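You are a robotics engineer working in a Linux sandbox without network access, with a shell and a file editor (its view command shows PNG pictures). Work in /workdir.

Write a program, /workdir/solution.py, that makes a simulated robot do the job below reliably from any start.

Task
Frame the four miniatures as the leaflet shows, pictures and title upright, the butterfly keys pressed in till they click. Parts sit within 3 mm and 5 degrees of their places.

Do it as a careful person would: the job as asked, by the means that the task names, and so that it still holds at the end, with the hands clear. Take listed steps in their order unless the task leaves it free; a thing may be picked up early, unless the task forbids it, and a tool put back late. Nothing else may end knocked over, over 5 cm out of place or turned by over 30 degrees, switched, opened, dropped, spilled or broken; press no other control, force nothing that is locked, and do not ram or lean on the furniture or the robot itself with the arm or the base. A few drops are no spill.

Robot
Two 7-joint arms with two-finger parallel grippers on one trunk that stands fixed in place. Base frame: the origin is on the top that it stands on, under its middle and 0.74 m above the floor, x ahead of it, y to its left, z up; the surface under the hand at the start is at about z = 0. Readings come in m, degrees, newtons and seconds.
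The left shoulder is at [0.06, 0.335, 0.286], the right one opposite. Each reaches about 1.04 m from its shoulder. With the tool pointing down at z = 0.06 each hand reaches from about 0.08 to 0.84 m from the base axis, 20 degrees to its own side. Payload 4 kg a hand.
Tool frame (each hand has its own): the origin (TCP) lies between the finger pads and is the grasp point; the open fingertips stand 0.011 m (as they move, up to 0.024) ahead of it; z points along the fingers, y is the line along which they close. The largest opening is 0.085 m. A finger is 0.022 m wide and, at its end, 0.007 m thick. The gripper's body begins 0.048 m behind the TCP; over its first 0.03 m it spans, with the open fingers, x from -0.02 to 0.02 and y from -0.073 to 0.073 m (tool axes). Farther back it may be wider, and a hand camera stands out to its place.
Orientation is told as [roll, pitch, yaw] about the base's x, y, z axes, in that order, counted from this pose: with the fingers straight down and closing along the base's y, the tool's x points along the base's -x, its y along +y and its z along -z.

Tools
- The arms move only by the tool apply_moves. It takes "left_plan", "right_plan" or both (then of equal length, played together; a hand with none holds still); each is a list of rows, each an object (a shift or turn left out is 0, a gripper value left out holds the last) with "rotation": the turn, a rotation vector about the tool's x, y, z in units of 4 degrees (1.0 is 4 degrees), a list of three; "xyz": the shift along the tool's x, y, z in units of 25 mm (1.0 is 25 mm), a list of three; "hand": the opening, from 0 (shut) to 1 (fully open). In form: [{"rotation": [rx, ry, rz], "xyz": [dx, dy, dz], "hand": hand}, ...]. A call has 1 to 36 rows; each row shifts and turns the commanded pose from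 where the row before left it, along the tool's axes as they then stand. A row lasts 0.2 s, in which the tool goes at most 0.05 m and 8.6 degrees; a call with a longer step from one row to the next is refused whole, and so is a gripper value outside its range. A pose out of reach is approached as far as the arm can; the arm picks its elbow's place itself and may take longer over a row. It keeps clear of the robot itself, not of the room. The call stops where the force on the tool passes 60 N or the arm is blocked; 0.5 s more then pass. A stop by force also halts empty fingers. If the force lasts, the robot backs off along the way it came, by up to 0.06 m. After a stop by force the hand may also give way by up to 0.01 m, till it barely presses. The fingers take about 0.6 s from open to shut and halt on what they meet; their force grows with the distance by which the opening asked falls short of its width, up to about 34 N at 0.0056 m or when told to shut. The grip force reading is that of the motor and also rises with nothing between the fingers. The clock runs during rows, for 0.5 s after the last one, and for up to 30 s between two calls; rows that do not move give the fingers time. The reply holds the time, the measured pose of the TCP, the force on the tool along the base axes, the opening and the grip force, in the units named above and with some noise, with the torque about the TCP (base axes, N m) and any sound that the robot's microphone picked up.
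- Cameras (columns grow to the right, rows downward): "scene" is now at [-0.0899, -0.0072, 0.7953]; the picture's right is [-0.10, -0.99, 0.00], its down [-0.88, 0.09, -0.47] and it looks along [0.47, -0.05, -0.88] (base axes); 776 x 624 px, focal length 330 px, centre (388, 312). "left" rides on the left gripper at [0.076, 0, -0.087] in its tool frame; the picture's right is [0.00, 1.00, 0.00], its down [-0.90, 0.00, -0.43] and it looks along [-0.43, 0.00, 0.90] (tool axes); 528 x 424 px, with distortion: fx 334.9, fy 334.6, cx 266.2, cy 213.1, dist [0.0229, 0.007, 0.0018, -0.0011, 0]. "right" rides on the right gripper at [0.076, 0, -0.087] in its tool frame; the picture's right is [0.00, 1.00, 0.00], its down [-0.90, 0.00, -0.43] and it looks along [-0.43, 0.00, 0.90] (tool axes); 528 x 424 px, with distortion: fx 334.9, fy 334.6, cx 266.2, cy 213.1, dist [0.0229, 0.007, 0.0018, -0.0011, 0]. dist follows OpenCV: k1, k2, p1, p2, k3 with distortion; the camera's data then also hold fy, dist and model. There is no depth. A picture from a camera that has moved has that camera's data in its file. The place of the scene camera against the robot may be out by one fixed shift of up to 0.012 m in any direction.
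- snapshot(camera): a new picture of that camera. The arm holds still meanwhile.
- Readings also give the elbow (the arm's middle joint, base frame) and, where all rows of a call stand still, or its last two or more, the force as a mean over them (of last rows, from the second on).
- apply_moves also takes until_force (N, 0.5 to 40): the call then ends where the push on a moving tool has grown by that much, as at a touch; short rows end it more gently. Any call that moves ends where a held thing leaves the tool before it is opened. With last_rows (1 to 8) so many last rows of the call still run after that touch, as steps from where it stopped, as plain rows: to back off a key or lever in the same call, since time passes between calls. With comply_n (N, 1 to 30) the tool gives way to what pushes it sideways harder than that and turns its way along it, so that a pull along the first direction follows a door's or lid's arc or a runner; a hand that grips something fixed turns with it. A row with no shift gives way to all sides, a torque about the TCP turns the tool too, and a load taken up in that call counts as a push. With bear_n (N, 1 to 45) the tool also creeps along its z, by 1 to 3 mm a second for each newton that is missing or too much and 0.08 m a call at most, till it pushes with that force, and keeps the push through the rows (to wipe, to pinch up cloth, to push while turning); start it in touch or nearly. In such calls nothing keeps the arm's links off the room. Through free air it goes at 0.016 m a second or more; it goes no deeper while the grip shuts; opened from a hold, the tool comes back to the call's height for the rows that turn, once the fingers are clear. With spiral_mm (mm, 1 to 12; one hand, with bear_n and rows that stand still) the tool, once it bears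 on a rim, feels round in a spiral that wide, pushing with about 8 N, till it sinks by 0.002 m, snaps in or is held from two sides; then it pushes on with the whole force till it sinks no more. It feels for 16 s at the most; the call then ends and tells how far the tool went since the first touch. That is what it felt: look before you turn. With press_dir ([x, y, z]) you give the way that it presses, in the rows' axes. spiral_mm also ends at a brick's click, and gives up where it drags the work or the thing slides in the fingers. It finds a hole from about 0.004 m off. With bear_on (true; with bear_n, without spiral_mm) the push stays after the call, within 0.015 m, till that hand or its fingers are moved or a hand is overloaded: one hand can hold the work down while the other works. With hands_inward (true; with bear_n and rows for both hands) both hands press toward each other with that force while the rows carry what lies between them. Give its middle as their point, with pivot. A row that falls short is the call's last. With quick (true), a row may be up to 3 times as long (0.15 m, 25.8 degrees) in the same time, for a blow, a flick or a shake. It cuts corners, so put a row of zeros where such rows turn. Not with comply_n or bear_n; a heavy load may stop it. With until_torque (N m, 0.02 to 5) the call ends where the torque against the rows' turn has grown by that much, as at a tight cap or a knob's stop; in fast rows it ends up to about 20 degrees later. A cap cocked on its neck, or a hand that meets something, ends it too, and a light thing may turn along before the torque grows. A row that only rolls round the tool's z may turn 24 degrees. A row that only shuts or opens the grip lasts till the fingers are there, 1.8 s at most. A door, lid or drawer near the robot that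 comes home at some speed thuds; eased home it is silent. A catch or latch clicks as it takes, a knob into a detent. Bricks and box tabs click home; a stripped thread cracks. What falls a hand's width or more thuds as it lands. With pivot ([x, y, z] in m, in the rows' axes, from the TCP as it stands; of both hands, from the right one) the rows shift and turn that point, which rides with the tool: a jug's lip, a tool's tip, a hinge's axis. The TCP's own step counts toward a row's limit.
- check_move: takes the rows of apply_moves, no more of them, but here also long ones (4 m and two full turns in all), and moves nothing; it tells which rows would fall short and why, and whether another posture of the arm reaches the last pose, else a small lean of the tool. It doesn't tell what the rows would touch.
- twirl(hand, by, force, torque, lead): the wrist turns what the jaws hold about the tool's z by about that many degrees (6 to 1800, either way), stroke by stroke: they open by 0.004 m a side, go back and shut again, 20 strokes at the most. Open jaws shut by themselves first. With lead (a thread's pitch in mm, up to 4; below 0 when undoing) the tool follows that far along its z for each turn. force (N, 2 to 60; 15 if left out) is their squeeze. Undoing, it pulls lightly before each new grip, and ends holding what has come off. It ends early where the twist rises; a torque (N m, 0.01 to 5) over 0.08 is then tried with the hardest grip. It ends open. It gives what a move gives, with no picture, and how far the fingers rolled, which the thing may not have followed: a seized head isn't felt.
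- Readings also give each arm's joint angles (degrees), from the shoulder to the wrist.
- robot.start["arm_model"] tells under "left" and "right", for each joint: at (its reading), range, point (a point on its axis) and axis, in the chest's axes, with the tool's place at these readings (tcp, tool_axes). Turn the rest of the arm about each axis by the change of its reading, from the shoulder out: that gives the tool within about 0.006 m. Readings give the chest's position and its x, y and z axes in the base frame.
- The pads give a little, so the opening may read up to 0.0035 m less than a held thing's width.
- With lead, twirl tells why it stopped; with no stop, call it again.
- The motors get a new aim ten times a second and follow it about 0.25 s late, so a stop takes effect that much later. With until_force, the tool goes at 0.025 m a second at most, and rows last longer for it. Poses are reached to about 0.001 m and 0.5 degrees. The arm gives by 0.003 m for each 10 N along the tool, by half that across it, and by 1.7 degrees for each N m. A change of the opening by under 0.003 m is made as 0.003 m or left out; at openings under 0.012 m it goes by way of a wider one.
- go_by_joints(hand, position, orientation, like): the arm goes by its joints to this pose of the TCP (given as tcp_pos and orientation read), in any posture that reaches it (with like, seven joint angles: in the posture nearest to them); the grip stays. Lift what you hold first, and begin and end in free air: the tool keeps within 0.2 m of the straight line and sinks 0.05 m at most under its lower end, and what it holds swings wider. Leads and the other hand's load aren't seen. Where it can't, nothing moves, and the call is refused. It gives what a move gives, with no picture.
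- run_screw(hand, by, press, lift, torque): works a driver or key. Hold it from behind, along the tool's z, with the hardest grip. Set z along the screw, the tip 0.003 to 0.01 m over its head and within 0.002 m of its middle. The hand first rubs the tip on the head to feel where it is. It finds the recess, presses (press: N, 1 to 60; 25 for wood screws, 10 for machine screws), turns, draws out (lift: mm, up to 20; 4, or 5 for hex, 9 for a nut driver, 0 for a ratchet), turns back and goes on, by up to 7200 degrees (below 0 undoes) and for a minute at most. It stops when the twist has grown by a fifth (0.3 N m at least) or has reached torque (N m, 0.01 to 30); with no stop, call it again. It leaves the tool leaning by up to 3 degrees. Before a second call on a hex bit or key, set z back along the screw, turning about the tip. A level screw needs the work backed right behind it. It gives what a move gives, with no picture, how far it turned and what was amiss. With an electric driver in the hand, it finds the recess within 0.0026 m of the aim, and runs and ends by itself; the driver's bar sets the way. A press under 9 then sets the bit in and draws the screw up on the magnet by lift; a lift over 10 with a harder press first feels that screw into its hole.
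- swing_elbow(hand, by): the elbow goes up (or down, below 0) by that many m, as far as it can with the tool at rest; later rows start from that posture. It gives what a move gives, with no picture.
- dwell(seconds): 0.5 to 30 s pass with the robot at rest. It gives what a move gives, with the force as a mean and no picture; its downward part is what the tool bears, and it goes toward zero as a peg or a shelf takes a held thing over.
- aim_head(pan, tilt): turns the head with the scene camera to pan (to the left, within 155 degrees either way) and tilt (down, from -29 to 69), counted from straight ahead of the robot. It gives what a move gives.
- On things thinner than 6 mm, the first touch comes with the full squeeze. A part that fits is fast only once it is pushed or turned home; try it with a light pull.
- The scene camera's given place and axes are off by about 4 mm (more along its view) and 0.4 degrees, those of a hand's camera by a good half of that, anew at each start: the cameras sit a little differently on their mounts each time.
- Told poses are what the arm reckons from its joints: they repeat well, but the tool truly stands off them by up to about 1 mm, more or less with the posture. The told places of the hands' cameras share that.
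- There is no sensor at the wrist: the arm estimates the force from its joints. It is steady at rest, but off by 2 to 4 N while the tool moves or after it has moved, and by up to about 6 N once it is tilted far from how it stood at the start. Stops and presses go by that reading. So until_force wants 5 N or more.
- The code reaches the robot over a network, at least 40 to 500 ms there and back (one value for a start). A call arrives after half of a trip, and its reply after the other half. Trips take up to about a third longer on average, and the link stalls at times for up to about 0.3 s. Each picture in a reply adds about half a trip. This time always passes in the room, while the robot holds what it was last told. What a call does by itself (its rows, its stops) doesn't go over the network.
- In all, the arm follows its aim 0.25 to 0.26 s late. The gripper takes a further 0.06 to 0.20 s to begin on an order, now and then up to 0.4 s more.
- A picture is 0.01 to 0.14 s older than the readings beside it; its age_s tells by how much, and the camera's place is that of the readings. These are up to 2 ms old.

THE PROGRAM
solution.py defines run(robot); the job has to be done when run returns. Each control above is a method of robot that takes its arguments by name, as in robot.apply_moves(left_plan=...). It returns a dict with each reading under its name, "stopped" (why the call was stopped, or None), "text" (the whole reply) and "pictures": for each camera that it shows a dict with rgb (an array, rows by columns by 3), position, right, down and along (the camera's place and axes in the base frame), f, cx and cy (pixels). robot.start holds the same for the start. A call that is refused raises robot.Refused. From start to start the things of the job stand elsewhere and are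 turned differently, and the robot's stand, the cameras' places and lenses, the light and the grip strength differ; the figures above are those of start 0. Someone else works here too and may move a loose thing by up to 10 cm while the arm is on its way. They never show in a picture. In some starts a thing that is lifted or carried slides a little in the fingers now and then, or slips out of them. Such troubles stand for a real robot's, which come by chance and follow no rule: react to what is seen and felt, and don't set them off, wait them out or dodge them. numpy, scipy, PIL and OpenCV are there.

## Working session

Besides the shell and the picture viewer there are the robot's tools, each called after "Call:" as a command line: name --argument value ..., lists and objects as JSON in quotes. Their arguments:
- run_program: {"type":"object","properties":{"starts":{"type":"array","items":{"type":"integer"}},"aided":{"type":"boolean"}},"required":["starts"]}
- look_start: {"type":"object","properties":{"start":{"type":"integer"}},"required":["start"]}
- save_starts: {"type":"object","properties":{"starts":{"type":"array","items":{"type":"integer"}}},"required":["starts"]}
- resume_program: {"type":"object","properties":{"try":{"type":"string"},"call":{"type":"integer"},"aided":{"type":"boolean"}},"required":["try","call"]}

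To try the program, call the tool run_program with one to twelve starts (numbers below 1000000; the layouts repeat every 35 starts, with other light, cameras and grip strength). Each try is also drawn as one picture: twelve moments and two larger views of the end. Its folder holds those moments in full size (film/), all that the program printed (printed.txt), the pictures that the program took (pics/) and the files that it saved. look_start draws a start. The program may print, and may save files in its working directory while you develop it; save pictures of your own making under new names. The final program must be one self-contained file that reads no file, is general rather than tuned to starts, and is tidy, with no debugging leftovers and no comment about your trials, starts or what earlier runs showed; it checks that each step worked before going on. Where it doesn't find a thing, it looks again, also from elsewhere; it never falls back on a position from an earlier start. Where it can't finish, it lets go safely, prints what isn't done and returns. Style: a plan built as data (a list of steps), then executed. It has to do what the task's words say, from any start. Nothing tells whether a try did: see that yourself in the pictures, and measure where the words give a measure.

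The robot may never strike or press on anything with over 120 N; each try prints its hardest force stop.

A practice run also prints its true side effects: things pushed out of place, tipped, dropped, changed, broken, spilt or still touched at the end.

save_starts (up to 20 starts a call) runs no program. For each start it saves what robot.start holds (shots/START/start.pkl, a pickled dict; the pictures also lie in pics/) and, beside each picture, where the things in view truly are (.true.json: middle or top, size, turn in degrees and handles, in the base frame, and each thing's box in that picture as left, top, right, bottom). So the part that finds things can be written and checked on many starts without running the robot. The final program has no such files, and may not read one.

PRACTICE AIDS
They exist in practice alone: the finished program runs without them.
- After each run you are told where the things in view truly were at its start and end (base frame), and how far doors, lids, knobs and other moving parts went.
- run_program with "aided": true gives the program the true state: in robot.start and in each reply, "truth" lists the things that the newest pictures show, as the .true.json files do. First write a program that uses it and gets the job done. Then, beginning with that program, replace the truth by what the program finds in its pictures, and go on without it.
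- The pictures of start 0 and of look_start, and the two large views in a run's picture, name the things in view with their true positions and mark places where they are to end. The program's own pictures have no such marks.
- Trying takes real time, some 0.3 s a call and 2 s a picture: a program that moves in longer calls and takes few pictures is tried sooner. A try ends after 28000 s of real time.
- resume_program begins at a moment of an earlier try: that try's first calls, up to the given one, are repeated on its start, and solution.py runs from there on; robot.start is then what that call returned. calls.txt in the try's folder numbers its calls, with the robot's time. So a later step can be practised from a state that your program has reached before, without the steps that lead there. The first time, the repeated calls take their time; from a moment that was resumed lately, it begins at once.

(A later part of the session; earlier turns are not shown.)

View /tmp/m.png

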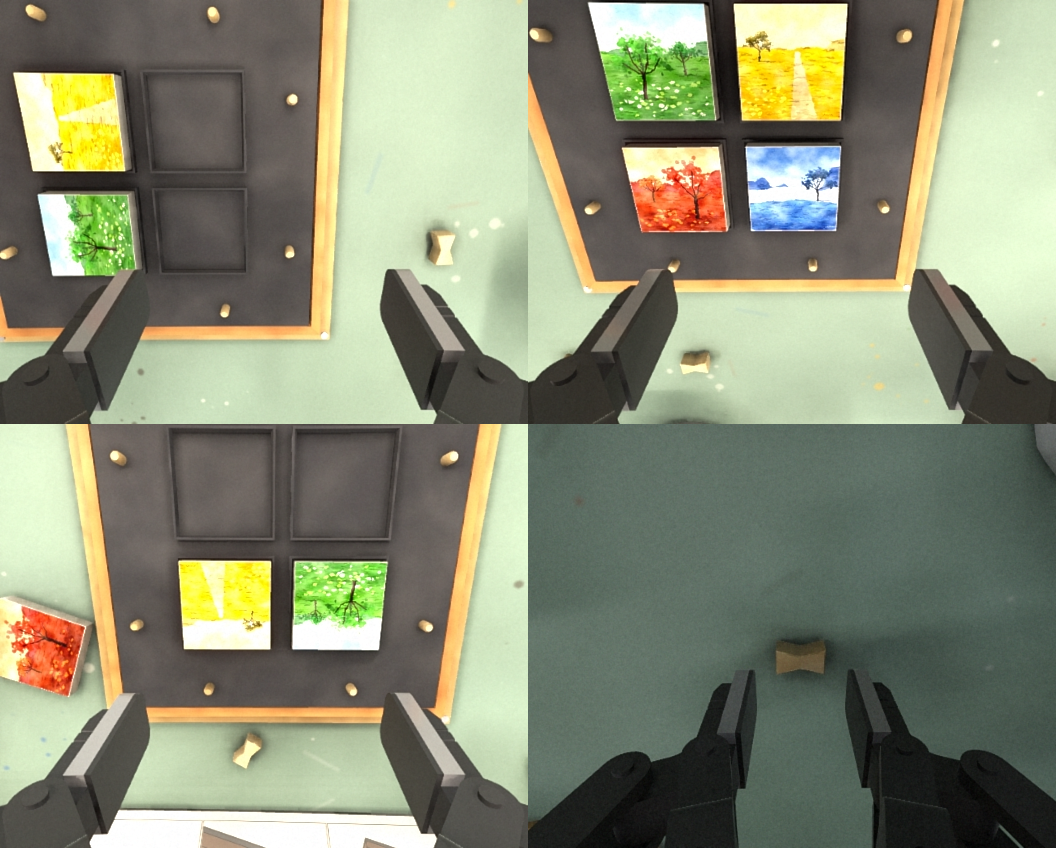

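```bash
cd /workdir && ls && wc -l parts/*.py && cat parts/a_geometry.py parts/b_shapes.py
```

```text
dev
parts
pics
runs
shots
solution.py
start0
   83 parts/a_geometry.py
  123 parts/b_shapes.py
  215 parts/c_vision.py
  201 parts/d_arms.py
  158 parts/e_kinds.py
  177 parts/f_motion.py
  172 parts/g_telling.py
  585 parts/h_job.py
 1714 total
"""Frames the four miniatures: pictures, mouldings, butterfly keys and title plate.

Lengths are in mm and angles in degrees; a pose is a 4 x 4 matrix in the robot's base frame.
A part's own frame has its origin under its middle, x along its length and y towards the top
of its picture or title.  The board's frame has its origin on the middle of the frame back.
"""
import collections
import contextlib
import itertools
import math
from dataclasses import dataclass, replace

import cv2
import numpy as np
from scipy.optimize import least_squares, linear_sum_assignment
from scipy.spatial.transform import Rotation


# ---------------------------------------------------------------- poses

def pose(x=0.0, y=0.0, z=0.0, roll=0.0, pitch=0.0, yaw=0.0):
    sr, sp, sy = (math.sin(math.radians(a)) for a in (roll, pitch, yaw))
    cr, cp, cy = (math.cos(math.radians(a)) for a in (roll, pitch, yaw))
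    return np.array([[cy * cp, cy * sp * sr - sy * cr, cy * sp * cr + sy * sr, x],
                     [sy * cp, sy * sp * sr + cy * cr, sy * sp * cr - cy * sr, y],
                     [-sp, cp * sr, cp * cr, z],
                     [0.0, 0.0, 0.0, 1.0]])


def inv(T):
    out = np.eye(4)
    out[:3, :3] = T[:3, :3].T
    out[:3, 3] = -T[:3, :3].T @ T[:3, 3]
    return out


def carry(T, points):
    return np.asarray(points, float) @ T[:3, :3].T + T[:3, 3]


def raised(T, height):
    return pose(z=height) @ T


def yaw_of(T):
    return math.degrees(math.atan2(T[1, 0], T[0, 0]))


def lean_of(T):
    return math.degrees(math.acos(np.clip(T[2, 2], -1, 1)))


def turn_between(A, B):
    """The rotation vector, in A's axes, that takes A's orientation to B's."""
    return np.degrees(Rotation.from_matrix(A[:3, :3].T @ B[:3, :3]).as_rotvec())


def apart(A, B):
    """Distance and angle between two poses."""
    return np.linalg.norm(A[:3, 3] - B[:3, 3]), np.linalg.norm(turn_between(A, B))


def between(A, B, share):
    out = np.eye(4)
    out[:3, :3] = A[:3, :3] @ Rotation.from_rotvec(np.radians(turn_between(A, B)) * share).as_matrix()
    out[:3, 3] = A[:3, 3] + (B[:3, 3] - A[:3, 3]) * share
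    return out


def nearest_on(path, point):
    """The pose on a chain of poses that lies nearest to a point."""
    poses = [between(A, B, share) for A, B in zip(path, path[1:]) for share in np.linspace(0, 1, 13)]
    return min(poses, key=lambda T: math.dist(T[:3, 3], point))


def box(xs, ys, zs):
    return np.array(list(itertools.product(xs, ys, zs)), float)


def rectangle(length, width):
    return np.array([(-1, -1), (1, -1), (1, 1), (-1, 1)]) * (length / 2, width / 2)


# ---------------------------------------------------------------- shapes

class Prism:
    """An upright solid with a counter-clockwise outline, seen by its edges.

    Its foot may be smaller than its top by `chamfer`.  `profile` gives an uneven top as (distances
    from the middle, heights)."""

    def __init__(self, outline, height, spacing, foot_weight=0.3, chamfer=0.0, profile=None, most=200):
        self.outline, self.height, self.foot_weight = np.array(outline, float), height, foot_weight
        self.half = abs(self.outline).max(axis=0)
        self.radius = np.linalg.norm(self.outline, axis=1).max()
        points, along = [], []
        for a, b in zip(self.outline, np.roll(self.outline, -1, axis=0)):
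            length = np.linalg.norm(b - a)
            for s in np.linspace(1.3, length - 1.3, min(most, max(2, round(length / spacing)))):
                x, y = a + (b - a) * s / length
                points.append([x, y, np.interp(abs(x), *profile) if profile else height])
                along.append([*((b - a) / length), 0.0])
        self.points, self.along = np.array(points), np.array(along)
        self.outward = np.cross(self.along, (0, 0, 1))
        self.feet = self.points * (1, 1, 0) - chamfer * self.outward
        hull = cv2.convexHull(self.outline.astype(np.float32))
        self.exposed = np.array([cv2.pointPolygonTest(hull, (p[0], p[1]), True) < 3.2 for p in points])
        self.corners = np.array([(x, y, z) for x, y in hull[:, 0] for z in (0, height)])
        grid = box(*(np.arange(-half, half, max(1.5, self.radius / 25)) for half in self.half), [height])
        self.face = grid[self.depth(grid) > 1.2]

    def depth(self, points):
        """How far inside the outline each point lies; below zero outside."""
        contour = self.outline.astype(np.float32)
        return np.array([cv2.pointPolygonTest(contour, (p[0], p[1]), True) for p in points])

    def edges(self, eye):
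        """Points, directions and weights of the edges that show from `eye`."""
        sight = eye - self.points
        side_px = 335 * self.height * (sight * self.outward).sum(axis=1) / (sight ** 2).sum(axis=1)
        foot = (side_px > 3) & self.exposed & (self.foot_weight > 0)
        weight = np.where((side_px > 0.5) & (side_px <= 3), 0.3, 1.0)
        return (np.vstack([self.points, self.feet[foot]]), np.vstack([self.along, self.along[foot]]),
                np.concatenate([weight, np.full(foot.sum(), self.foot_weight)]))


class Round:
    """A peg or pin, given as rings of (radius, height) and seen by its silhouette."""

    def __init__(self, *rings):
        self.rings = np.array(rings, float)
        angles = np.radians(np.arange(0, 360, 22.5))
        self.outward = np.column_stack([np.cos(angles), np.sin(angles)])

    def edges(self, eye):
        shear = self.outward @ (-eye[:2] / eye[2])
        ring = self.rings[np.argmax(self.rings[:, 0] + np.outer(shear, self.rings[:, 1]), axis=1)]
        along = np.column_stack([-self.outward[:, 1], self.outward[:, 0], np.zeros(len(ring))])
        return np.column_stack([self.outward * ring[:, :1], ring[:, 1]]), along, np.ones(len(ring))


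class Group:
    """Several shapes, each with its pose."""

    def __init__(self, members):
        self.members = list(members)

    def edges(self, eye):
        found = [(T, *shape.edges(carry(inv(T), eye))) for shape, T in self.members]
        return (np.vstack([carry(T, points) for T, points, _, _ in found]),
                np.vstack([along @ T[:3, :3].T for T, _, along, _ in found]),
                np.concatenate([weight for _, _, _, weight in found]))


def mirrored(right_half):
    return list(right_half) + [(-x, y) for x, y in reversed(right_half)]


def butterfly(length, width, waist):
    upper = [(length / 2, width / 2), (0, waist / 2), (-length / 2, width / 2)]
    return upper + [(-x, -y) for x, y in upper]


MINIATURE = Prism(rectangle(56, 56), 12, 3.0)
MOULDING = Prism(mirrored([(111.4, -16), (98.7, -3.3), (93.0, -13.1), (83.5, -3.8), (93.4, 2.0), (79.4, 16)]), 22, 3.0)
MOULDING_ON_SHORT_SIDE = Prism(rectangle(222.8, 22), 32, 3.0)
MOULDING_ON_LONG_SIDE = Prism(rectangle(222.8, 22), 32, 3.0, profile=((79.4, 111.4), (32, 0)))
MOULDING_TOP = Prism(MOULDING.outline, 22, 1.5, foot_weight=0)
KEY = Prism(butterfly(22, 12.3, 6.0), 13, 1.2, chamfer=0.7)
KEY_UPSIDE_DOWN = Prism(butterfly(20.6, 10.8, 4.7), 13, 1.2, chamfer=-0.7)
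KEY_ON_SIDE = Prism(rectangle(22, 12.8), 12.4, 1.2, foot_weight=0, profile=((0, 11), (9.3, 12.4)))
KEY_ON_END = Prism(rectangle(12.6, 12.6), 22, 1.0, foot_weight=0)
RECESS = Prism(butterfly(23, 13.4, 7), 9.5, 1.0, foot_weight=0)
PLATE = Prism(rectangle(76, 18), 9, 2.0)
PLATE_ON_SIDE = Prism(rectangle(76, 9), 18, 2.0, foot_weight=0.6)
JIG_BASE = Prism(rectangle(259, 259), 6, 6.0, foot_weight=0)
JIG_RIM = Prism(rectangle(241.6, 241.6), 12, 6.0, foot_weight=0)
BOARD = Prism(rectangle(224, 224), 15, 6.0, foot_weight=0)
LEAFLET_FOOT = Prism(rectangle(420, 24), 0, 8.0)
LEAFLET = np.array([(x, -12 + 142 * up, 265 * up) for x in np.linspace(-210, 210, 22) for up in np.linspace(0, 1, 16)])
PEG = Round((3, 0), (3, 7), (2, 9))
PEGS = [pose(yaw=side) @ pose(x, -96) for side in (0, 90, 180, 270) for x in (-50, 50)]
PINS = [(Round((1.5, 31)), pose(x)) for x in (-31, 31)]
HOLES = Group((Round((2.5, PLATE.height)), T) for _, T in PINS)
# What is measured of a part in the fingers stresses the features that fix it along the jaws.
IN_HAND = {MINIATURE: MINIATURE,
           MOULDING: Prism(MOULDING.outline, 22, 1.5, most=50),
           KEY: Prism(KEY.outline, 13, 1.2, foot_weight=1, chamfer=0.7),
           PLATE: Group([(PLATE, pose()), (HOLES, pose())])}

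# A colour is one or more ranges of log(R/G), log(B/G) and log(G), each counted from the bench's own colour.
ANY = (-9, 9)
GLARE = ((0.07, 0.50), (-1.1, 0.12), (0.15, 9))
COLOURS = {
    'green': [((-9, -0.10), (-9, -0.28), ANY)],
    'yellow': [((0.10, 0.60), (-9, -0.80), (-0.1, 9))],
    'red': [((0.72, 9), (-9, 0.15), ANY)],
    'blue': [((-9, 0.10), (0.25, 9), (-1.0, 9))],
    'dark wood': [((0.24, 0.85), (-0.32, 0.30), (-9, -0.12))],
    'pale wood': [((0.15, 0.48), (-0.40, 0.02), (-0.15, 9)), GLARE],
    'brass': [((0.17, 0.55), (-1.1, -0.30), (-0.55, 9)), GLARE],
    'black': [((-0.1, 0.35), (-0.1, 0.5), (-9, -0.45))],
    'paper': [((0.04, 0.35), (0.0, 0.35), (-0.05, 9))],
}
```

```bash
cd /workdir && cat parts/c_vision.py
```

```text
# ---------------------------------------------------------------- seeing

def told_pose(picture):
    T = pose(*(1000 * np.array(picture['position'])))
    T[:3, :3] = Rotation.from_matrix(np.array([picture['right'], picture['down'], picture['along']]).T).as_matrix()
    return T


class View:
    """One picture and the pose of the camera that took it."""

    def __init__(self, picture, camera):
        self.pose = camera
        self.focal = np.array([picture['f'], picture.get('fy', picture['f'])])
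        self.centre = np.array([picture['cx'], picture['cy']])
        self.dist = picture.get('dist', (0, 0, 0, 0, 0))
        self.image = np.asarray(picture['rgb'], np.float32)
        self.free = np.zeros(self.image.shape[:2], np.uint8)
        self.free[3:-3, 3:-3] = 1
        red, green, blue = np.moveaxis(np.log(cv2.GaussianBlur(self.image, (0, 0), 0.7) + 4), 2, 0)
        tones = np.dstack([red - green, blue - green, green])
        self.tones = tones - self.bench_tone(tones[::4, ::4].reshape(-1, 3))

    @staticmethod
    def bench_tone(tones):
        """The commonest greenish colour in the picture."""
        greenness = -tones[:, 0] - tones[:, 1]
        tones = tones[(greenness > 0.2) & (greenness < 0.62) & (tones[:, 2] > 4.0)]
        if len(tones) < 50:
            return np.array([-0.14, -0.2, 5.0], np.float32)
        counts, a, b = np.histogram2d(tones[:, 0], tones[:, 1], bins=50, range=[(-0.6, 0.4), (-0.7, 0.3)])
        i, j = np.unravel_index(cv2.GaussianBlur(counts, (0, 0), 1).argmax(), counts.shape)
        near = np.hypot(tones[:, 0] - a[i] - 0.01, tones[:, 1] - b[j] - 0.01) < 0.06
        return np.median(tones[near], axis=0)

    def pixels(self, points):
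        """Where points given in the camera's frame show."""
        depth = np.maximum(points[..., 2], 1.0)
        x, y = np.clip(points[..., 0] / depth, -3, 3), np.clip(points[..., 1] / depth, -3, 3)
        k1, k2, p1, p2, k3 = self.dist
        r2 = x * x + y * y
        gain = 1 + r2 * (k1 + r2 * (k2 + r2 * k3))
        return np.stack([x * gain + 2 * p1 * x * y + p2 * (r2 + 2 * x * x),
                         y * gain + 2 * p2 * x * y + p1 * (r2 + 2 * y * y)], axis=-1) * self.focal + self.centre

    def project(self, points):
        return self.pixels(carry(inv(self.pose), points))

    @staticmethod
    def sample(image, pixels, mode=cv2.INTER_LINEAR):
        grid = pixels.astype(np.float32)
        if grid.ndim == 2:
            return cv2.remap(image, grid[None], None, mode)[0]
        return cv2.remap(image, grid, None, mode)

    def shows(self, pixels):
        return self.sample(self.free, pixels, cv2.INTER_NEAREST) > 0

    def hide(self, points, margin=3):
        """Marks what the convex hull of these points covers as not to be used."""
        points = carry(inv(self.pose), points)
        ahead = points[abs(points[:, :2]).max(axis=1) < 3 * points[:, 2]]
        if len(ahead):
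            hull = cv2.convexHull(self.pixels(ahead).round().astype(np.int32))
            cv2.fillConvexPoly(self.free, hull, 0)
            cv2.polylines(self.free, [hull], True, 0, 2 * margin)

    def coloured(self, colour, pixels):
        """How well the picture has this colour at these pixels, from 0 to 1."""
        tones = self.sample(self.tones, pixels)
        inside = [np.minimum(tones - low, high - tones).min(axis=-1)
                  for low, high in np.swapaxes(COLOURS[colour], 1, 2)]
        return np.clip(np.max(inside, axis=0) / 0.08 + 0.5, 0, 1)

    def brightness(self, T, xs, ys, z):
        """The picture's brightness on a grid in the frame T; rows follow ys."""
        grid = box(xs, ys, [z]).reshape(len(xs), len(ys), 3).swapaxes(0, 1)
        return self.sample(self.image, self.project(carry(T, grid))).mean(axis=-1)

    def trace(self, shape, T, reach):
        """Finds the edges of a shape with pose T in the camera's frame, up to `reach` pixels off."""
        points, along, weight = shape.edges(inv(T)[:3, 3])
        at = self.pixels(carry(T, points))
        tangent = self.pixels(carry(T, points + 0.1 * along)) - at
        tangent /= np.linalg.norm(tangent, axis=1, keepdims=True) + 1e-9
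        normal = tangent[:, ::-1] * (1, -1)
        keep = self.shows(at)
        if not keep.any():
            return points[keep], normal[keep], at[keep], weight[keep], weight[keep], 0.0
        seen = weight[keep].sum() / weight.sum()
        points, weight, at, tangent, normal = (v[keep] for v in (points, weight, at, tangent, normal))
        offsets = np.arange(-reach - 1, reach + 1.1, 0.5)
        line = at[:, None] + offsets[:, None] * normal[:, None]
        profile = sum(self.sample(self.image, line + s * tangent[:, None], cv2.INTER_CUBIC) for s in (-1, 0, 1)) / 3
        slope = np.sqrt(((profile[:, 2:] - profile[:, :-2]) ** 2).mean(axis=2))
        before, middle, after = slope[:, :-2], slope[:, 1:-1], slope[:, 2:]
        offsets = offsets[2:-2]
        peaks = np.where((middle >= before) & (middle > after), middle, 0)
        rows = np.arange(len(points))
        best = np.argmax(np.sqrt(peaks) * np.exp(-0.5 * (offsets / reach) ** 2), axis=1)
        before, middle, after = before[rows, best], middle[rows, best], after[rows, best]
        curvature = np.minimum(before - 2 * middle + after, -1e-6)
        shift = offsets[best] + np.clip(0.25 * (before - after) / curvature, -0.25, 0.25)
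        contrast = peaks[rows, best] / (profile.mean(axis=(1, 2)) + 30)
        return points, normal, at + shift[:, None] * normal, weight, np.clip((contrast - 0.02) / 0.04, 0, 1), seen


@dataclass
class Sighting:
    pose: np.ndarray
    support: float = 0.0    # share of the visible edges that the picture has
    seen: float = 0.0       # share of the edges that is visible


def fit_edges(views, shape, guess, sigma, x):
    """Moves the shape by x = (shift, turn), expected within `sigma` of zero, onto its edges."""
    starts = [inv(view.pose) @ guess for view in views]
    for reach in (4, 2.5, 1.5, 1.5):
        traces = [view.trace(shape, start @ pose(*x), reach) for view, start in zip(views, starts)]
        weight, strength = (np.concatenate([trace[i] for trace in traces]) for i in (3, 4))
        if len(weight) < 8:
            return Sighting(guess)

        def misses(x):
            return np.concatenate([((view.pixels(carry(start @ pose(*x), points)) - found) * normal).sum(axis=1)
                                   for view, start, (points, normal, found, *_) in zip(views, starts, traces)])

        miss = misses(x)
        slopes = np.column_stack([(misses(x + 0.01 * step) - miss) / 0.01 for step in np.eye(6)])
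        change = np.zeros(6)
        for scale in (reach, reach / 2, reach / 3, reach / 3):
            w = 200 * weight / weight.sum() * strength / (1 + ((miss + slopes @ change) / scale) ** 2) ** 2
            change = np.linalg.solve(slopes.T @ (slopes * w[:, None]) + np.diag(sigma ** -2),
                                     -slopes.T @ (miss * w) - x / sigma ** 2)
        x = x + change
    support = (weight * strength * np.exp(-0.5 * (misses(x) / 0.7) ** 2)).sum() / weight.sum()
    return Sighting(guess @ pose(*x), support, np.mean([trace[5] for trace in traces]))


# How far a fit may stray from its guess: shifts along, then turns about, x, y and z.
LYING = (20, 20, 0.05, 0.02, 0.02, 20)
ASKEW = (20, 20, 15, 15, 15, 20)


def refine(views, shape, guess, sigma=LYING, rings=(2,), heights=(0,)):
    """The best edge fit that is found from the guess and from rings of starts round it."""
    shifts = [(0, 0)] + [(radius * math.cos(a), radius * math.sin(a)) for radius in rings
                         for a in np.linspace(0, 2 * math.pi, max(6, round(1.5 * radius)), endpoint=False)]
    fits = [fit_edges(views, shape, guess, np.array(sigma, float), np.array([x, y, z, 0, 0, 0.0]))
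            for x, y in shifts for z in heights]
    return max(fits, key=lambda sighting: sighting.support)


def colour_share(view, prism, colour, T):
    pixels = view.project(carry(T, prism.face))
    shown = view.shows(pixels)
    return float(view.coloured(colour, pixels)[shown].mean()) if shown.any() else 0.0


def weakest_side(view, prism, T):
    """The support that the picture gives to the least supported visible side of a prism."""
    local = inv(view.pose) @ T
    points, normal, found, weight, strength, _ = view.trace(prism, local, 2)
    misses = ((view.pixels(carry(local, points)) - found) * normal).sum(axis=1)
    agreement = strength * np.exp(-0.5 * misses ** 2)
    across = points[:, :2] / prism.half
    side = np.argmax(np.hstack([across, -across]), axis=1)
    return min((np.average(agreement[side == i], weights=weight[side == i])
                for i in range(4) if (side == i).sum() > 3), default=0)


def stencil(prism, yaw, step, size):
    """What the top of a prism looks like to `sweep`: edge directions, its face and a ring round it."""
    T, out = pose(yaw=yaw), np.zeros((size, size, 4), np.float32)
    cells = np.round(carry(T, prism.points)[:, :2] / step).astype(int) + size // 2
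    normal = prism.outward @ T[:3, :3].T
    angle = 2 * np.arctan2(normal[:, 1], normal[:, 0])
    np.add.at(out, (cells[:, 1], cells[:, 0], 0), np.cos(angle) / len(cells))
    np.add.at(out, (cells[:, 1], cells[:, 0], 1), np.sin(angle) / len(cells))
    ring = (prism.points + 14 * prism.outward)[prism.exposed]
    for channel, points in ((2, prism.face), (3, ring)):
        cells = np.round(carry(T, points)[:, :2] / step).astype(int) + size // 2
        np.add.at(out, (cells[:, 1], cells[:, 0], channel), 1 / len(cells))
    return out


def sweep(view, prism, colour, centre, half, step, yaws, floor=0.0, count=4):
    """The likeliest poses, with scores, of a prism that lies at height `floor` within `half` of `centre`."""
    pad = math.ceil((prism.radius + 15) / step)
    reach = [round(extent / step) + pad for extent in half]
    xs, ys = (centre[i] + step * np.arange(-reach[i], reach[i] + 1) for i in (0, 1))
    pixels = view.project(np.dstack([*np.meshgrid(xs, ys), np.full((len(ys), len(xs)), floor + prism.height)]))
    shown = view.shows(pixels)
    image = np.log(view.sample(cv2.GaussianBlur(view.image, (0, 0), 0.8), pixels) + 20)
    gx, gy = (cv2.Sobel(image, cv2.CV_32F, i, 1 - i) / 8 for i in (1, 0))
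    scale = shown / ((gx * gx + gy * gy).sum(axis=2) + 0.06 ** 2)
    tint = view.coloured(colour, pixels) * shown
    features = np.dstack([(gx * gx - gy * gy).sum(axis=2) * scale, 2 * (gx * gy).sum(axis=2) * scale,
                          0.7 * tint, -0.5 * tint]).astype(np.float32)
    scores = np.array([cv2.matchTemplate(features, stencil(prism, yaw, step, 2 * pad + 1), cv2.TM_CCORR)
                       for yaw in yaws])
    scores *= cv2.dilate(tint, np.ones((9, 9)))[pad:-pad, pad:-pad] > 0.5
    found = []
    for _ in range(count):
        k, j, i = np.unravel_index(scores.argmax(), scores.shape)
        T = pose(xs[i + pad], ys[j + pad], floor, yaw=yaws[k])
        found.append((float(scores[k, j, i]), T))
        taken = np.zeros(scores.shape[1:], np.uint8)
        hull = cv2.convexHull(((carry(T, prism.corners)[:, :2] - (xs[pad], ys[pad])) / step).round().astype(np.int32))
        cv2.fillConvexPoly(taken, hull, 1)
        cv2.polylines(taken, [hull], True, 1, round(2 * (prism.half.min() + 4) / step))
        scores[:, taken > 0] = -1
    return found
```

```bash
cd /workdir && cat parts/d_arms.py parts/e_kinds.py
```

```text
# ---------------------------------------------------------------- the arms

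HANDS = ('left', 'right')
SIDE = {'left': 1, 'right': -1}
JOINT_SIGNS = {'left': np.array([-1, 1, 1, 1, 1, 1, 1]), 'right': np.array([1, 1, -1, 1, -1, 1, -1])}
UPPER_ARM, FOREARM, WRIST_TO_TCP = 420.8, 314.4, 309.5
JOINT_LOW = np.array([-165, 5, -165, 10, -165, 8, -165])
JOINT_HIGH = np.array([165, 120, 165, 141, 165, 112, 165])
SWIVELS = (20, 0, 40, -20, 60)
# Stops tried halfway along a blocked way: how far above it, and which share of the way towards the frame.
DETOURS = ((8, 0), (60, 0), (8, 0.4), (140, 0), (60, 0.7), (240, 0), (140, 0.7), (330, 0.3))
DOWN = pose(pitch=180)
FULL_OPENING = 85.0
SAFE_HEIGHT = 54.0


def other(hand):
    return HANDS[1 - HANDS.index(hand)]


def shoulder(hand):
    return np.array([60.0, 330.0 * SIDE[hand], 286.0])


def fingertip(opening):
    """How far the fingertips stand ahead of the TCP."""
    return float(np.interp(opening, (0, 14, 32, 42, 56, 68, 85), (23.6, 24.1, 23.1, 22.0, 19.6, 16.5, 10.7)))


def finger_solids(opening):
    """The corners of both fingers' pads, backings and links in the tool's frame."""
    tip, inner = fingertip(opening), opening / 2
    blocks = ((11, 0, 7, tip - 38, tip), (8, 7, 13, tip - 38, tip - 4),
              (15, 0, 25, -60, tip - 32), (20, 8, 75, -65, tip - 50))
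    return [box((-reach, reach), (side * (inner + near), side * (inner + far)), (back, front))
            for side in (1, -1) for reach, near, far, back, front in blocks]


def bend(turn, lean):
    return pose(pitch=lean, yaw=turn)[:3, :3]


def arm_at(hand, joints):
    """The elbow's place and the tool's pose at these joint angles."""
    a = joints * JOINT_SIGNS[hand]
    upper = bend(a[0], a[1])
    fore = upper @ bend(a[2], a[3])
    elbow = shoulder(hand) + UPPER_ARM * upper[:, 2]
    T = np.eye(4)
    T[:3, :3] = fore @ bend(a[4], a[5]) @ bend(a[6] + 180, 0)
    T[:3, 3] = elbow + FOREARM * fore[:, 2] + WRIST_TO_TCP * T[:3, 2]
    return elbow, T


def joints_for(hand, T, swivel):
    """The joint angles for a tool pose with the elbow swung outward by `swivel`, or None."""
    reach = T[:3, 3] - WRIST_TO_TCP * T[:3, 2] - shoulder(hand)
    length = np.linalg.norm(reach)
    if not 200 < length < UPPER_ARM + FOREARM:
        return None
    axis = reach / length
    up = np.array([0, 0, 1]) - axis * axis[2]
    up /= np.linalg.norm(up)
    outward = SIDE[hand] * np.array([-axis[1], axis[0], 0]) / np.hypot(axis[0], axis[1])
    ahead = (UPPER_ARM ** 2 - FOREARM ** 2 + length ** 2) / (2 * length)
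    swing = math.radians(swivel)
    elbow = axis * ahead + math.sqrt(UPPER_ARM ** 2 - ahead ** 2) * (up * math.cos(swing) + outward * math.sin(swing))
    angles, axes = [], np.eye(3)
    for link in (elbow, reach - elbow, T[:3, 2]):
        x, y, z = axes.T @ link
        angles += [math.degrees(math.atan2(y, x)), math.degrees(math.atan2(math.hypot(x, y), z))]
        axes = axes @ bend(*angles[-2:])
    x, y, _ = axes.T @ -T[:3, 0]
    joints = np.array(angles + [math.degrees(math.atan2(y, x))]) * JOINT_SIGNS[hand]
    return joints if np.all((joints >= JOINT_LOW) & (joints <= JOINT_HIGH)) else None


def balls_between(a, b, radius):
    count = max(2, math.ceil(math.dist(a, b) / radius) + 1)
    return np.column_stack([np.linspace(a, b, count), np.full(count, radius)])


def moved_balls(T, balls):
    return np.column_stack([carry(T, balls[:, :3]), balls[:, 3]])


def hand_balls(opening):
    """Balls (x, y, z, radius) in the tool's frame that cover the hand, its camera and the wrist."""
    tip, inner = fingertip(opening), opening / 2
    halves = [(0, inner + 5, tip - 10, 12), (0, inner + 9, tip - 34, 17),
              (0, 42 + inner / 5, -52, 23), (42, 22, -152, 30)]
    return np.array([(x, side * y, z, radius) for x, y, z, radius in halves for side in (1, -1)]
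                    + [(0, 0, -65, 30), (0, 0, -105, 42), (76, 0, -98, 28), (45, 0, -120, 25)]
                    + [(0, 0, z, 47) for z in (-155, -205, -255, -305)])


def arm_balls(hand, elbow, T, tool_balls):
    """Balls round the tool, then round the forearm and the outer part of the upper arm."""
    wrist = T[:3, 3] - WRIST_TO_TCP * T[:3, 2]
    return np.vstack([moved_balls(T, tool_balls), balls_between(wrist, elbow, 50),
                      balls_between(elbow, (elbow + 2 * shoulder(hand)) / 3, 52)])


MAST = np.vstack([balls_between((0, 0, 10), (0, 0, 70), 50), balls_between((-85, 0, 105), (48, 0, 105), 28),
                  balls_between((-10, 0, 115), (-100, 0, 770), 34), [(-95, 0, 800, 70)]])


def base_balls(hand):
    x, y, z = shoulder(hand)
    return np.vstack([balls_between((x, y, 10), (x, y, 220), 50), [(x, y, z, 68)]])


def parked(hand):
    """The pose and joint angles in which an arm waits, high and out at its own side."""
    outward = pose(*shoulder(hand)[:2], yaw=70 * SIDE[hand])
    T = outward @ pose(390, 0, 370, yaw=180) @ DOWN
    return T, joints_for(hand, T, 0)


class Room:
    """What an arm has to keep clear of while the other one waits."""

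    def __init__(self, board, leaflet, waiting=None):
        self.board, self.leaflet = board, leaflet
        self.robot = {}
        for hand in HANDS:
            idle = other(hand)
            elbow, T = arm_at(idle, parked(idle)[1] if waiting is None else waiting[idle])
            self.robot[hand] = np.vstack([MAST, base_balls(hand), base_balls(idle),
                                          arm_balls(idle, elbow, T, hand_balls(FULL_OPENING))])

    def clearance(self, hand, joints, tool_balls, shift=0.0):
        elbow, T = arm_at(hand, joints)
        T[:3, 3] += shift
        balls = arm_balls(hand, elbow, T, tool_balls)
        centres, fixed = balls[:, :3], self.robot[hand]
        gaps = [(np.linalg.norm(centres[:, None] - fixed[:, :3], axis=2) - fixed[:, 3]).min(axis=1)]
        x, y, z = carry(inv(self.leaflet), centres).T
        solids = [(abs(x) - 210, 0.47 * z - 0.88 * (y + 12), z - 265)]
        x, y, z = carry(inv(self.board), centres).T
        # What stands at the bench's ends and in its back corners, and the wall behind it.
        solids += [(670 - abs(x), z - 270), (530 - abs(x), 270 - y, z - 220), (440 - y,)]
        gaps += [np.linalg.norm(np.maximum(solid, 0), axis=0) for solid in solids]
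        return (np.min(gaps, axis=0) - balls[:, 3]).min()

    def posture(self, hand, poses, tool_balls):
        """The cost and the joint angles at the first pose of the best way to reach all these poses."""
        best = (math.inf, None)
        for rank, swivel in enumerate(SWIVELS):
            cost, found = 0.5 * rank, []
            for T in poses:
                joints = joints_for(hand, T, swivel) if cost < best[0] else None
                gap = -1 if joints is None else self.clearance(hand, joints, tool_balls)
                if gap < 2:
                    break
                slack = np.minimum(joints - JOINT_LOW, JOINT_HIGH - joints) / (25, 8, 25, 12, 25, 10, 25)
                cost += 4 * max(0, 1 - gap / 25) + 1.5 * np.maximum(0, 1 - slack).sum()
                found.append(joints)
            if len(found) == len(poses) and cost < best[0]:
                best = (cost, found[0])
        return best

    def passable(self, hand, start, goal, tool_balls):
        """Whether the arm can turn its joints evenly from one (pose, joints) to another."""
        (A, from_joints), (B, to_joints) = start, goal
        error = A[:3, 3] - arm_at(hand, from_joints)[1][:3, 3]
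        bottom = [(moved_balls(T, tool_balls) @ (0, 0, 1, -1)).min() for T in (A, B)]
        room = min(12, *(self.clearance(hand, q, tool_balls, e) - 3 for q, e in ((from_joints, error), (to_joints, 0))))
        for share in np.linspace(0, 1, 4 + int(abs(to_joints - from_joints).max() / 8))[1:-1]:
            joints, shift = from_joints + (to_joints - from_joints) * share, error * (1 - share)
            T = pose(*shift) @ arm_at(hand, joints)[1]
            if ((moved_balls(T, tool_balls) @ (0, 0, 1, -1)).min() < min(SAFE_HEIGHT, min(bottom) - 3)
                    or T[2, 3] < min(A[2, 3], B[2, 3]) - 30
                    or math.dist(T[:3, 3], A[:3, 3] + (B[:3, 3] - A[:3, 3]) * share) > 140
                    or self.clearance(hand, joints, tool_balls, shift) < room):
                return False
        return True

    def route(self, hand, start, goal, tool_balls, lift=0, depth=3):
        """The stops (pose, joints) on a free way to the goal, or None; `lift` asks for a detour."""
        if not lift and self.passable(hand, start, goal, tool_balls):
            return [goal]
        middle = (start[1] + goal[1]) / 2
        T = arm_at(hand, middle)[1]
        T[2, 3] = (start[0][2, 3] + goal[0][2, 3]) / 2 + lift
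        inward = (self.board[:3, 3] - T[:3, 3]) * (1, 1, 0)
        tried = 0
        for rise, pull in DETOURS if depth else ():
            via = pose(*(inward * pull + (0, 0, rise))) @ T
            options = [q for q in (joints_for(hand, via, swivel) for swivel in SWIVELS)
                       if q is not None and self.clearance(hand, q, tool_balls) > 15]
            if options and tried < 3:
                tried += 1
                stop = (via, min(options, key=lambda q: abs(q - middle).sum()))
                first = self.route(hand, start, stop, tool_balls, 0, depth - 1)
                second = first and self.route(hand, stop, goal, tool_balls, 0, depth - 1)
                if second:
                    return first + second
        return None


# ---------------------------------------------------------------- parts and how to hold them

@dataclass(frozen=True, eq=False)
class Kind:
    name: str
    shape: Prism
    colour: str
    spins: dict             # turns of the hand about the part in which it can be gripped, with their costs
    tips: tuple             # heights of the fingertips above the part's underside, best first
    offsets: tuple          # places along the part at which it can be gripped, best first
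    max_tilt: float
    period: int             # the turn after which its outline repeats
    look: tuple             # shift and turn of the tool, in its own axes, from the grip to the look
    hover: tuple            # from the seat to where it is measured: backward, inward, up
    entry: float            # height above the seat at which it first meets the frame
    stop: float = 0.0       # height above the seat at which it is let go
    turns: tuple = (0,)     # turns in which it may sit
    tumbled: bool = False   # it has to be rolled over before it can be fitted
    roll: float = 70.0      # set down rolled this far, it tips onto its next face


MINIATURES = {colour: Kind(f'{colour} miniature', MINIATURE, colour, spins={0: 0, 90: 0, 180: 0, 270: 0},
                           tips=(5, 7.5), offsets=(0, 9, -9), max_tilt=20, period=90,
                           look=(0, 0, -95), hover=(0, 0, 55), entry=3)
              for colour in ('green', 'yellow', 'red', 'blue')}
MOULDINGS = Kind('moulding', MOULDING, 'dark wood', spins={0: 0, 180: 0},
                 tips=(8, 13), offsets=(10, 25, 45, -15), max_tilt=40, period=360,
                 look=(15, 0, -130), hover=(15, 50, 48), entry=10)
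KEYS = Kind('butterfly key', KEY, 'pale wood', spins={90: 0, 270: 0, 0: 14, 180: 14},
            tips=(6, 7.5), offsets=(0,), max_tilt=20, period=180,
            look=(0, 0, -80), hover=(25, 0, 30), entry=9.5, stop=4, turns=(0, 180))
TITLE = Kind('title plate', PLATE, 'brass', spins={0: 0, 180: 0, 90: 18, 270: 18},
             tips=(2.5,), offsets=(0, 14, -14), max_tilt=20, period=180,
             look=(0, 0, -80), hover=(35, 30, 28), entry=9)
TUMBLED_KEYS = [replace(KEYS, shape=shape, tips=(2.5, 7.5, 10.5), max_tilt=40, turns=(0,), tumbled=True)
                for shape in (KEY_UPSIDE_DOWN, KEY_ON_SIDE, KEY_ON_END)]
TUMBLED_TITLES = [replace(TITLE, shape=shape, spins={90: 0, 270: 0}, tips=tips, max_tilt=40, tumbled=True)
                  for shape, tips in ((PLATE, (1.5,)), (PLATE_ON_SIDE, (2.5, 7)))]
TUMBLED_MOULDINGS = [replace(MOULDINGS, shape=shape, tips=(17,), offsets=(0,), max_tilt=20, period=180,
                             look=(0, 95, -135, 35), tumbled=True, roll=48)
                     for shape in (MOULDING_ON_SHORT_SIDE, MOULDING_ON_LONG_SIDE)]
WAYS_TO_LIE = {kind.name: [kind] + ways for kind, ways in
               ((KEYS, TUMBLED_KEYS), (TITLE, TUMBLED_TITLES), (MOULDINGS, TUMBLED_MOULDINGS))}
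# How each kind is sought from high above: the steps in place and turn, and the least score.
SURVEY = ([(MOULDINGS, 3, 4, 0.68)] + [(kind, 3, 10, 0.82) for kind in MINIATURES.values()]
          + [(TITLE, 2, 8, 0.7), (KEYS, 2, 30, 0.9)])
TILT_COST = {0: 0, 10: 2, 20: 4, -10: 5, 30: 6, -20: 9, 40: 10}


@dataclass(eq=False)
class Part:
    """What is believed about a loose part."""
    kind: Kind
    pose: np.ndarray
    pinned: bool = None     # None until a moulding has been seen from near
    lost: bool = False      # it may lie somewhere near this pose, in any way
    sure: bool = False      # the face on which it lies has been seen from very near

    @property
    def askew(self):
        return self.pose[2, 3] > 1 or lean_of(self.pose) > 1


@dataclass
class Grasp:
    tool: np.ndarray        # the tool's pose in the part's frame
    width: float            # of the part between the fingers
    opening: float          # of the fingers as they come down
    cost: float
    hand: str = None
    turn: int = 0           # of the part in its seat
    joints: np.ndarray = None       # at the look before the grip
    stopover: np.ndarray = None     # where the part is laid down, if it cannot go straight to its seat


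def rolled(kind, T):
    """A part that lies at T, rolled about its length so that it stands on an edge."""
    middle = pose(z=kind.shape.height / 2)
    R = T @ middle @ pose(roll=kind.roll) @ inv(middle)
    return raised(R, -carry(R, kind.shape.corners)[:, 2].min())


def grip_pose(width, spin, tilt, offset, tip):
    """The tool's pose in a part's frame, with the lowest corner of the fingers at height `tip`."""
    height = tip + 11 * abs(math.sin(math.radians(tilt)))
    return pose(yaw=spin) @ pose(-offset, 0, height, pitch=tilt) @ DOWN @ pose(z=-fingertip(width))


def hand_overlap(T, width, opening, obstacles):
    """How deep the hand at pose T reaches into the bench or the (prism, pose) obstacles."""
    tip, outer = fingertip(width), opening / 2
    points = carry(T, np.vstack([box((-11, 0, 11), (-outer - 7, -width / 2 - 1, width / 2 + 1, outer + 7), [tip]),
                                 box((-8, 8), (-outer - 13, outer + 13), [tip - 4]),
                                 box((-11, 11), (-outer - 7, outer + 7), (tip - 12, tip - 24)),
                                 box((-15, 15), (-outer - 22, outer + 22), [tip - 36]),
                                 box((-20, 20), (-50, 0, 50), [-48]), box([95], (-20, 20), [-80])]))
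    worst = max(0.0, 1 - points[:, 2].min())
    for prism, place in obstacles:
        if math.dist(place[:2, 3], T[:2, 3]) < prism.radius + 130:
            local = carry(inv(place), points)
            local = local[local[:, 2] < prism.height + 1]
            worst = np.minimum(prism.depth(local) + 1.5, prism.height + 1 - local[:, 2]).max(initial=worst)
    return worst


def load_balls(kind, tool):
    """Balls in the tool's frame round a held part."""
    radius = kind.shape.height / 2
    ends = max(0, kind.shape.half[0] - radius)
    return moved_balls(inv(tool), balls_between((-ends, 0, radius), (ends, 0, radius), radius))


def hover_pose(kind, seat, tool):
    """Where the tool holds a part so that the camera sees both the part and its seat."""
    backward, inward, up = kind.hover
    T = seat @ tool
    ahead = T[:3, 0] * (1, 1, 0)
    return pose(*(-backward * ahead / np.linalg.norm(ahead) + inward * seat[:3, 1] + (0, 0, up))) @ T


def grips(part, obstacles, failed):
    """The ways to grip a part, cheapest first."""
    kind, options = part.kind, []
    for spin, tilt, (rank, offset) in itertools.product(kind.spins, TILT_COST, enumerate(kind.offsets)):
        length, width = 2 * np.roll(kind.shape.half, spin // 90)
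        if abs(tilt) <= kind.max_tilt and abs(offset) < length / 2:
            variants = []
            for (place, tip), (narrow, gap) in itertools.product(enumerate(kind.tips), enumerate((13, 7))):
                tool, opening = grip_pose(width, spin, tilt, offset, tip), min(width + gap, FULL_OPENING)
                overlap = hand_overlap(part.pose @ tool, width, opening, obstacles)
                repeats = sum(np.less(apart(part.pose @ tool, T), (6, 8)).all() for T in failed)
                variants.append(Grasp(tool, width, opening, kind.spins[spin] + TILT_COST[tilt] + 2 * rank + 1.5 * place
                                      + narrow + 8 * repeats + (12 + 3 * overlap) * (overlap > 0)))
            options.append(min(variants, key=lambda grasp: grasp.cost))
    return sorted(options, key=lambda grasp: grasp.cost)


def choose_grasp(room, part, options, seat, joints_now, busy):
    """The cheapest of these grips with which one hand can take the part and put it at `seat`, or None."""
    kind, best = part.kind, None
    for grasp, hand in itertools.product(options, HANDS):
        cost = grasp.cost + 2 * (hand != busy)
        tilt, roll = np.degrees(np.arcsin((seat @ grasp.tool)[2, :2]))
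        if best and cost >= best.cost or not -31 < tilt < 51 or abs(roll) > 5 and kind not in TUMBLED_MOULDINGS:
            continue
        grip, balls = part.pose @ grasp.tool, hand_balls(grasp.opening)
        pick, at_pick = room.posture(hand, [grip @ pose(*kind.look), grip], balls)
        for turn in kind.turns if at_pick is not None else ():
            goal = seat @ pose(yaw=turn)
            place, at_place = room.posture(hand, [hover_pose(kind, goal, grasp.tool), goal @ grasp.tool], balls)
            if at_place is not None:
                travel = abs(at_pick - joints_now[hand]).max() + abs(at_place - at_pick).max()
                total = cost + pick + place + travel / 100
                if not best or total < best.cost:
                    best = replace(grasp, cost=total, hand=hand, turn=turn, joints=at_pick)
    return best
```

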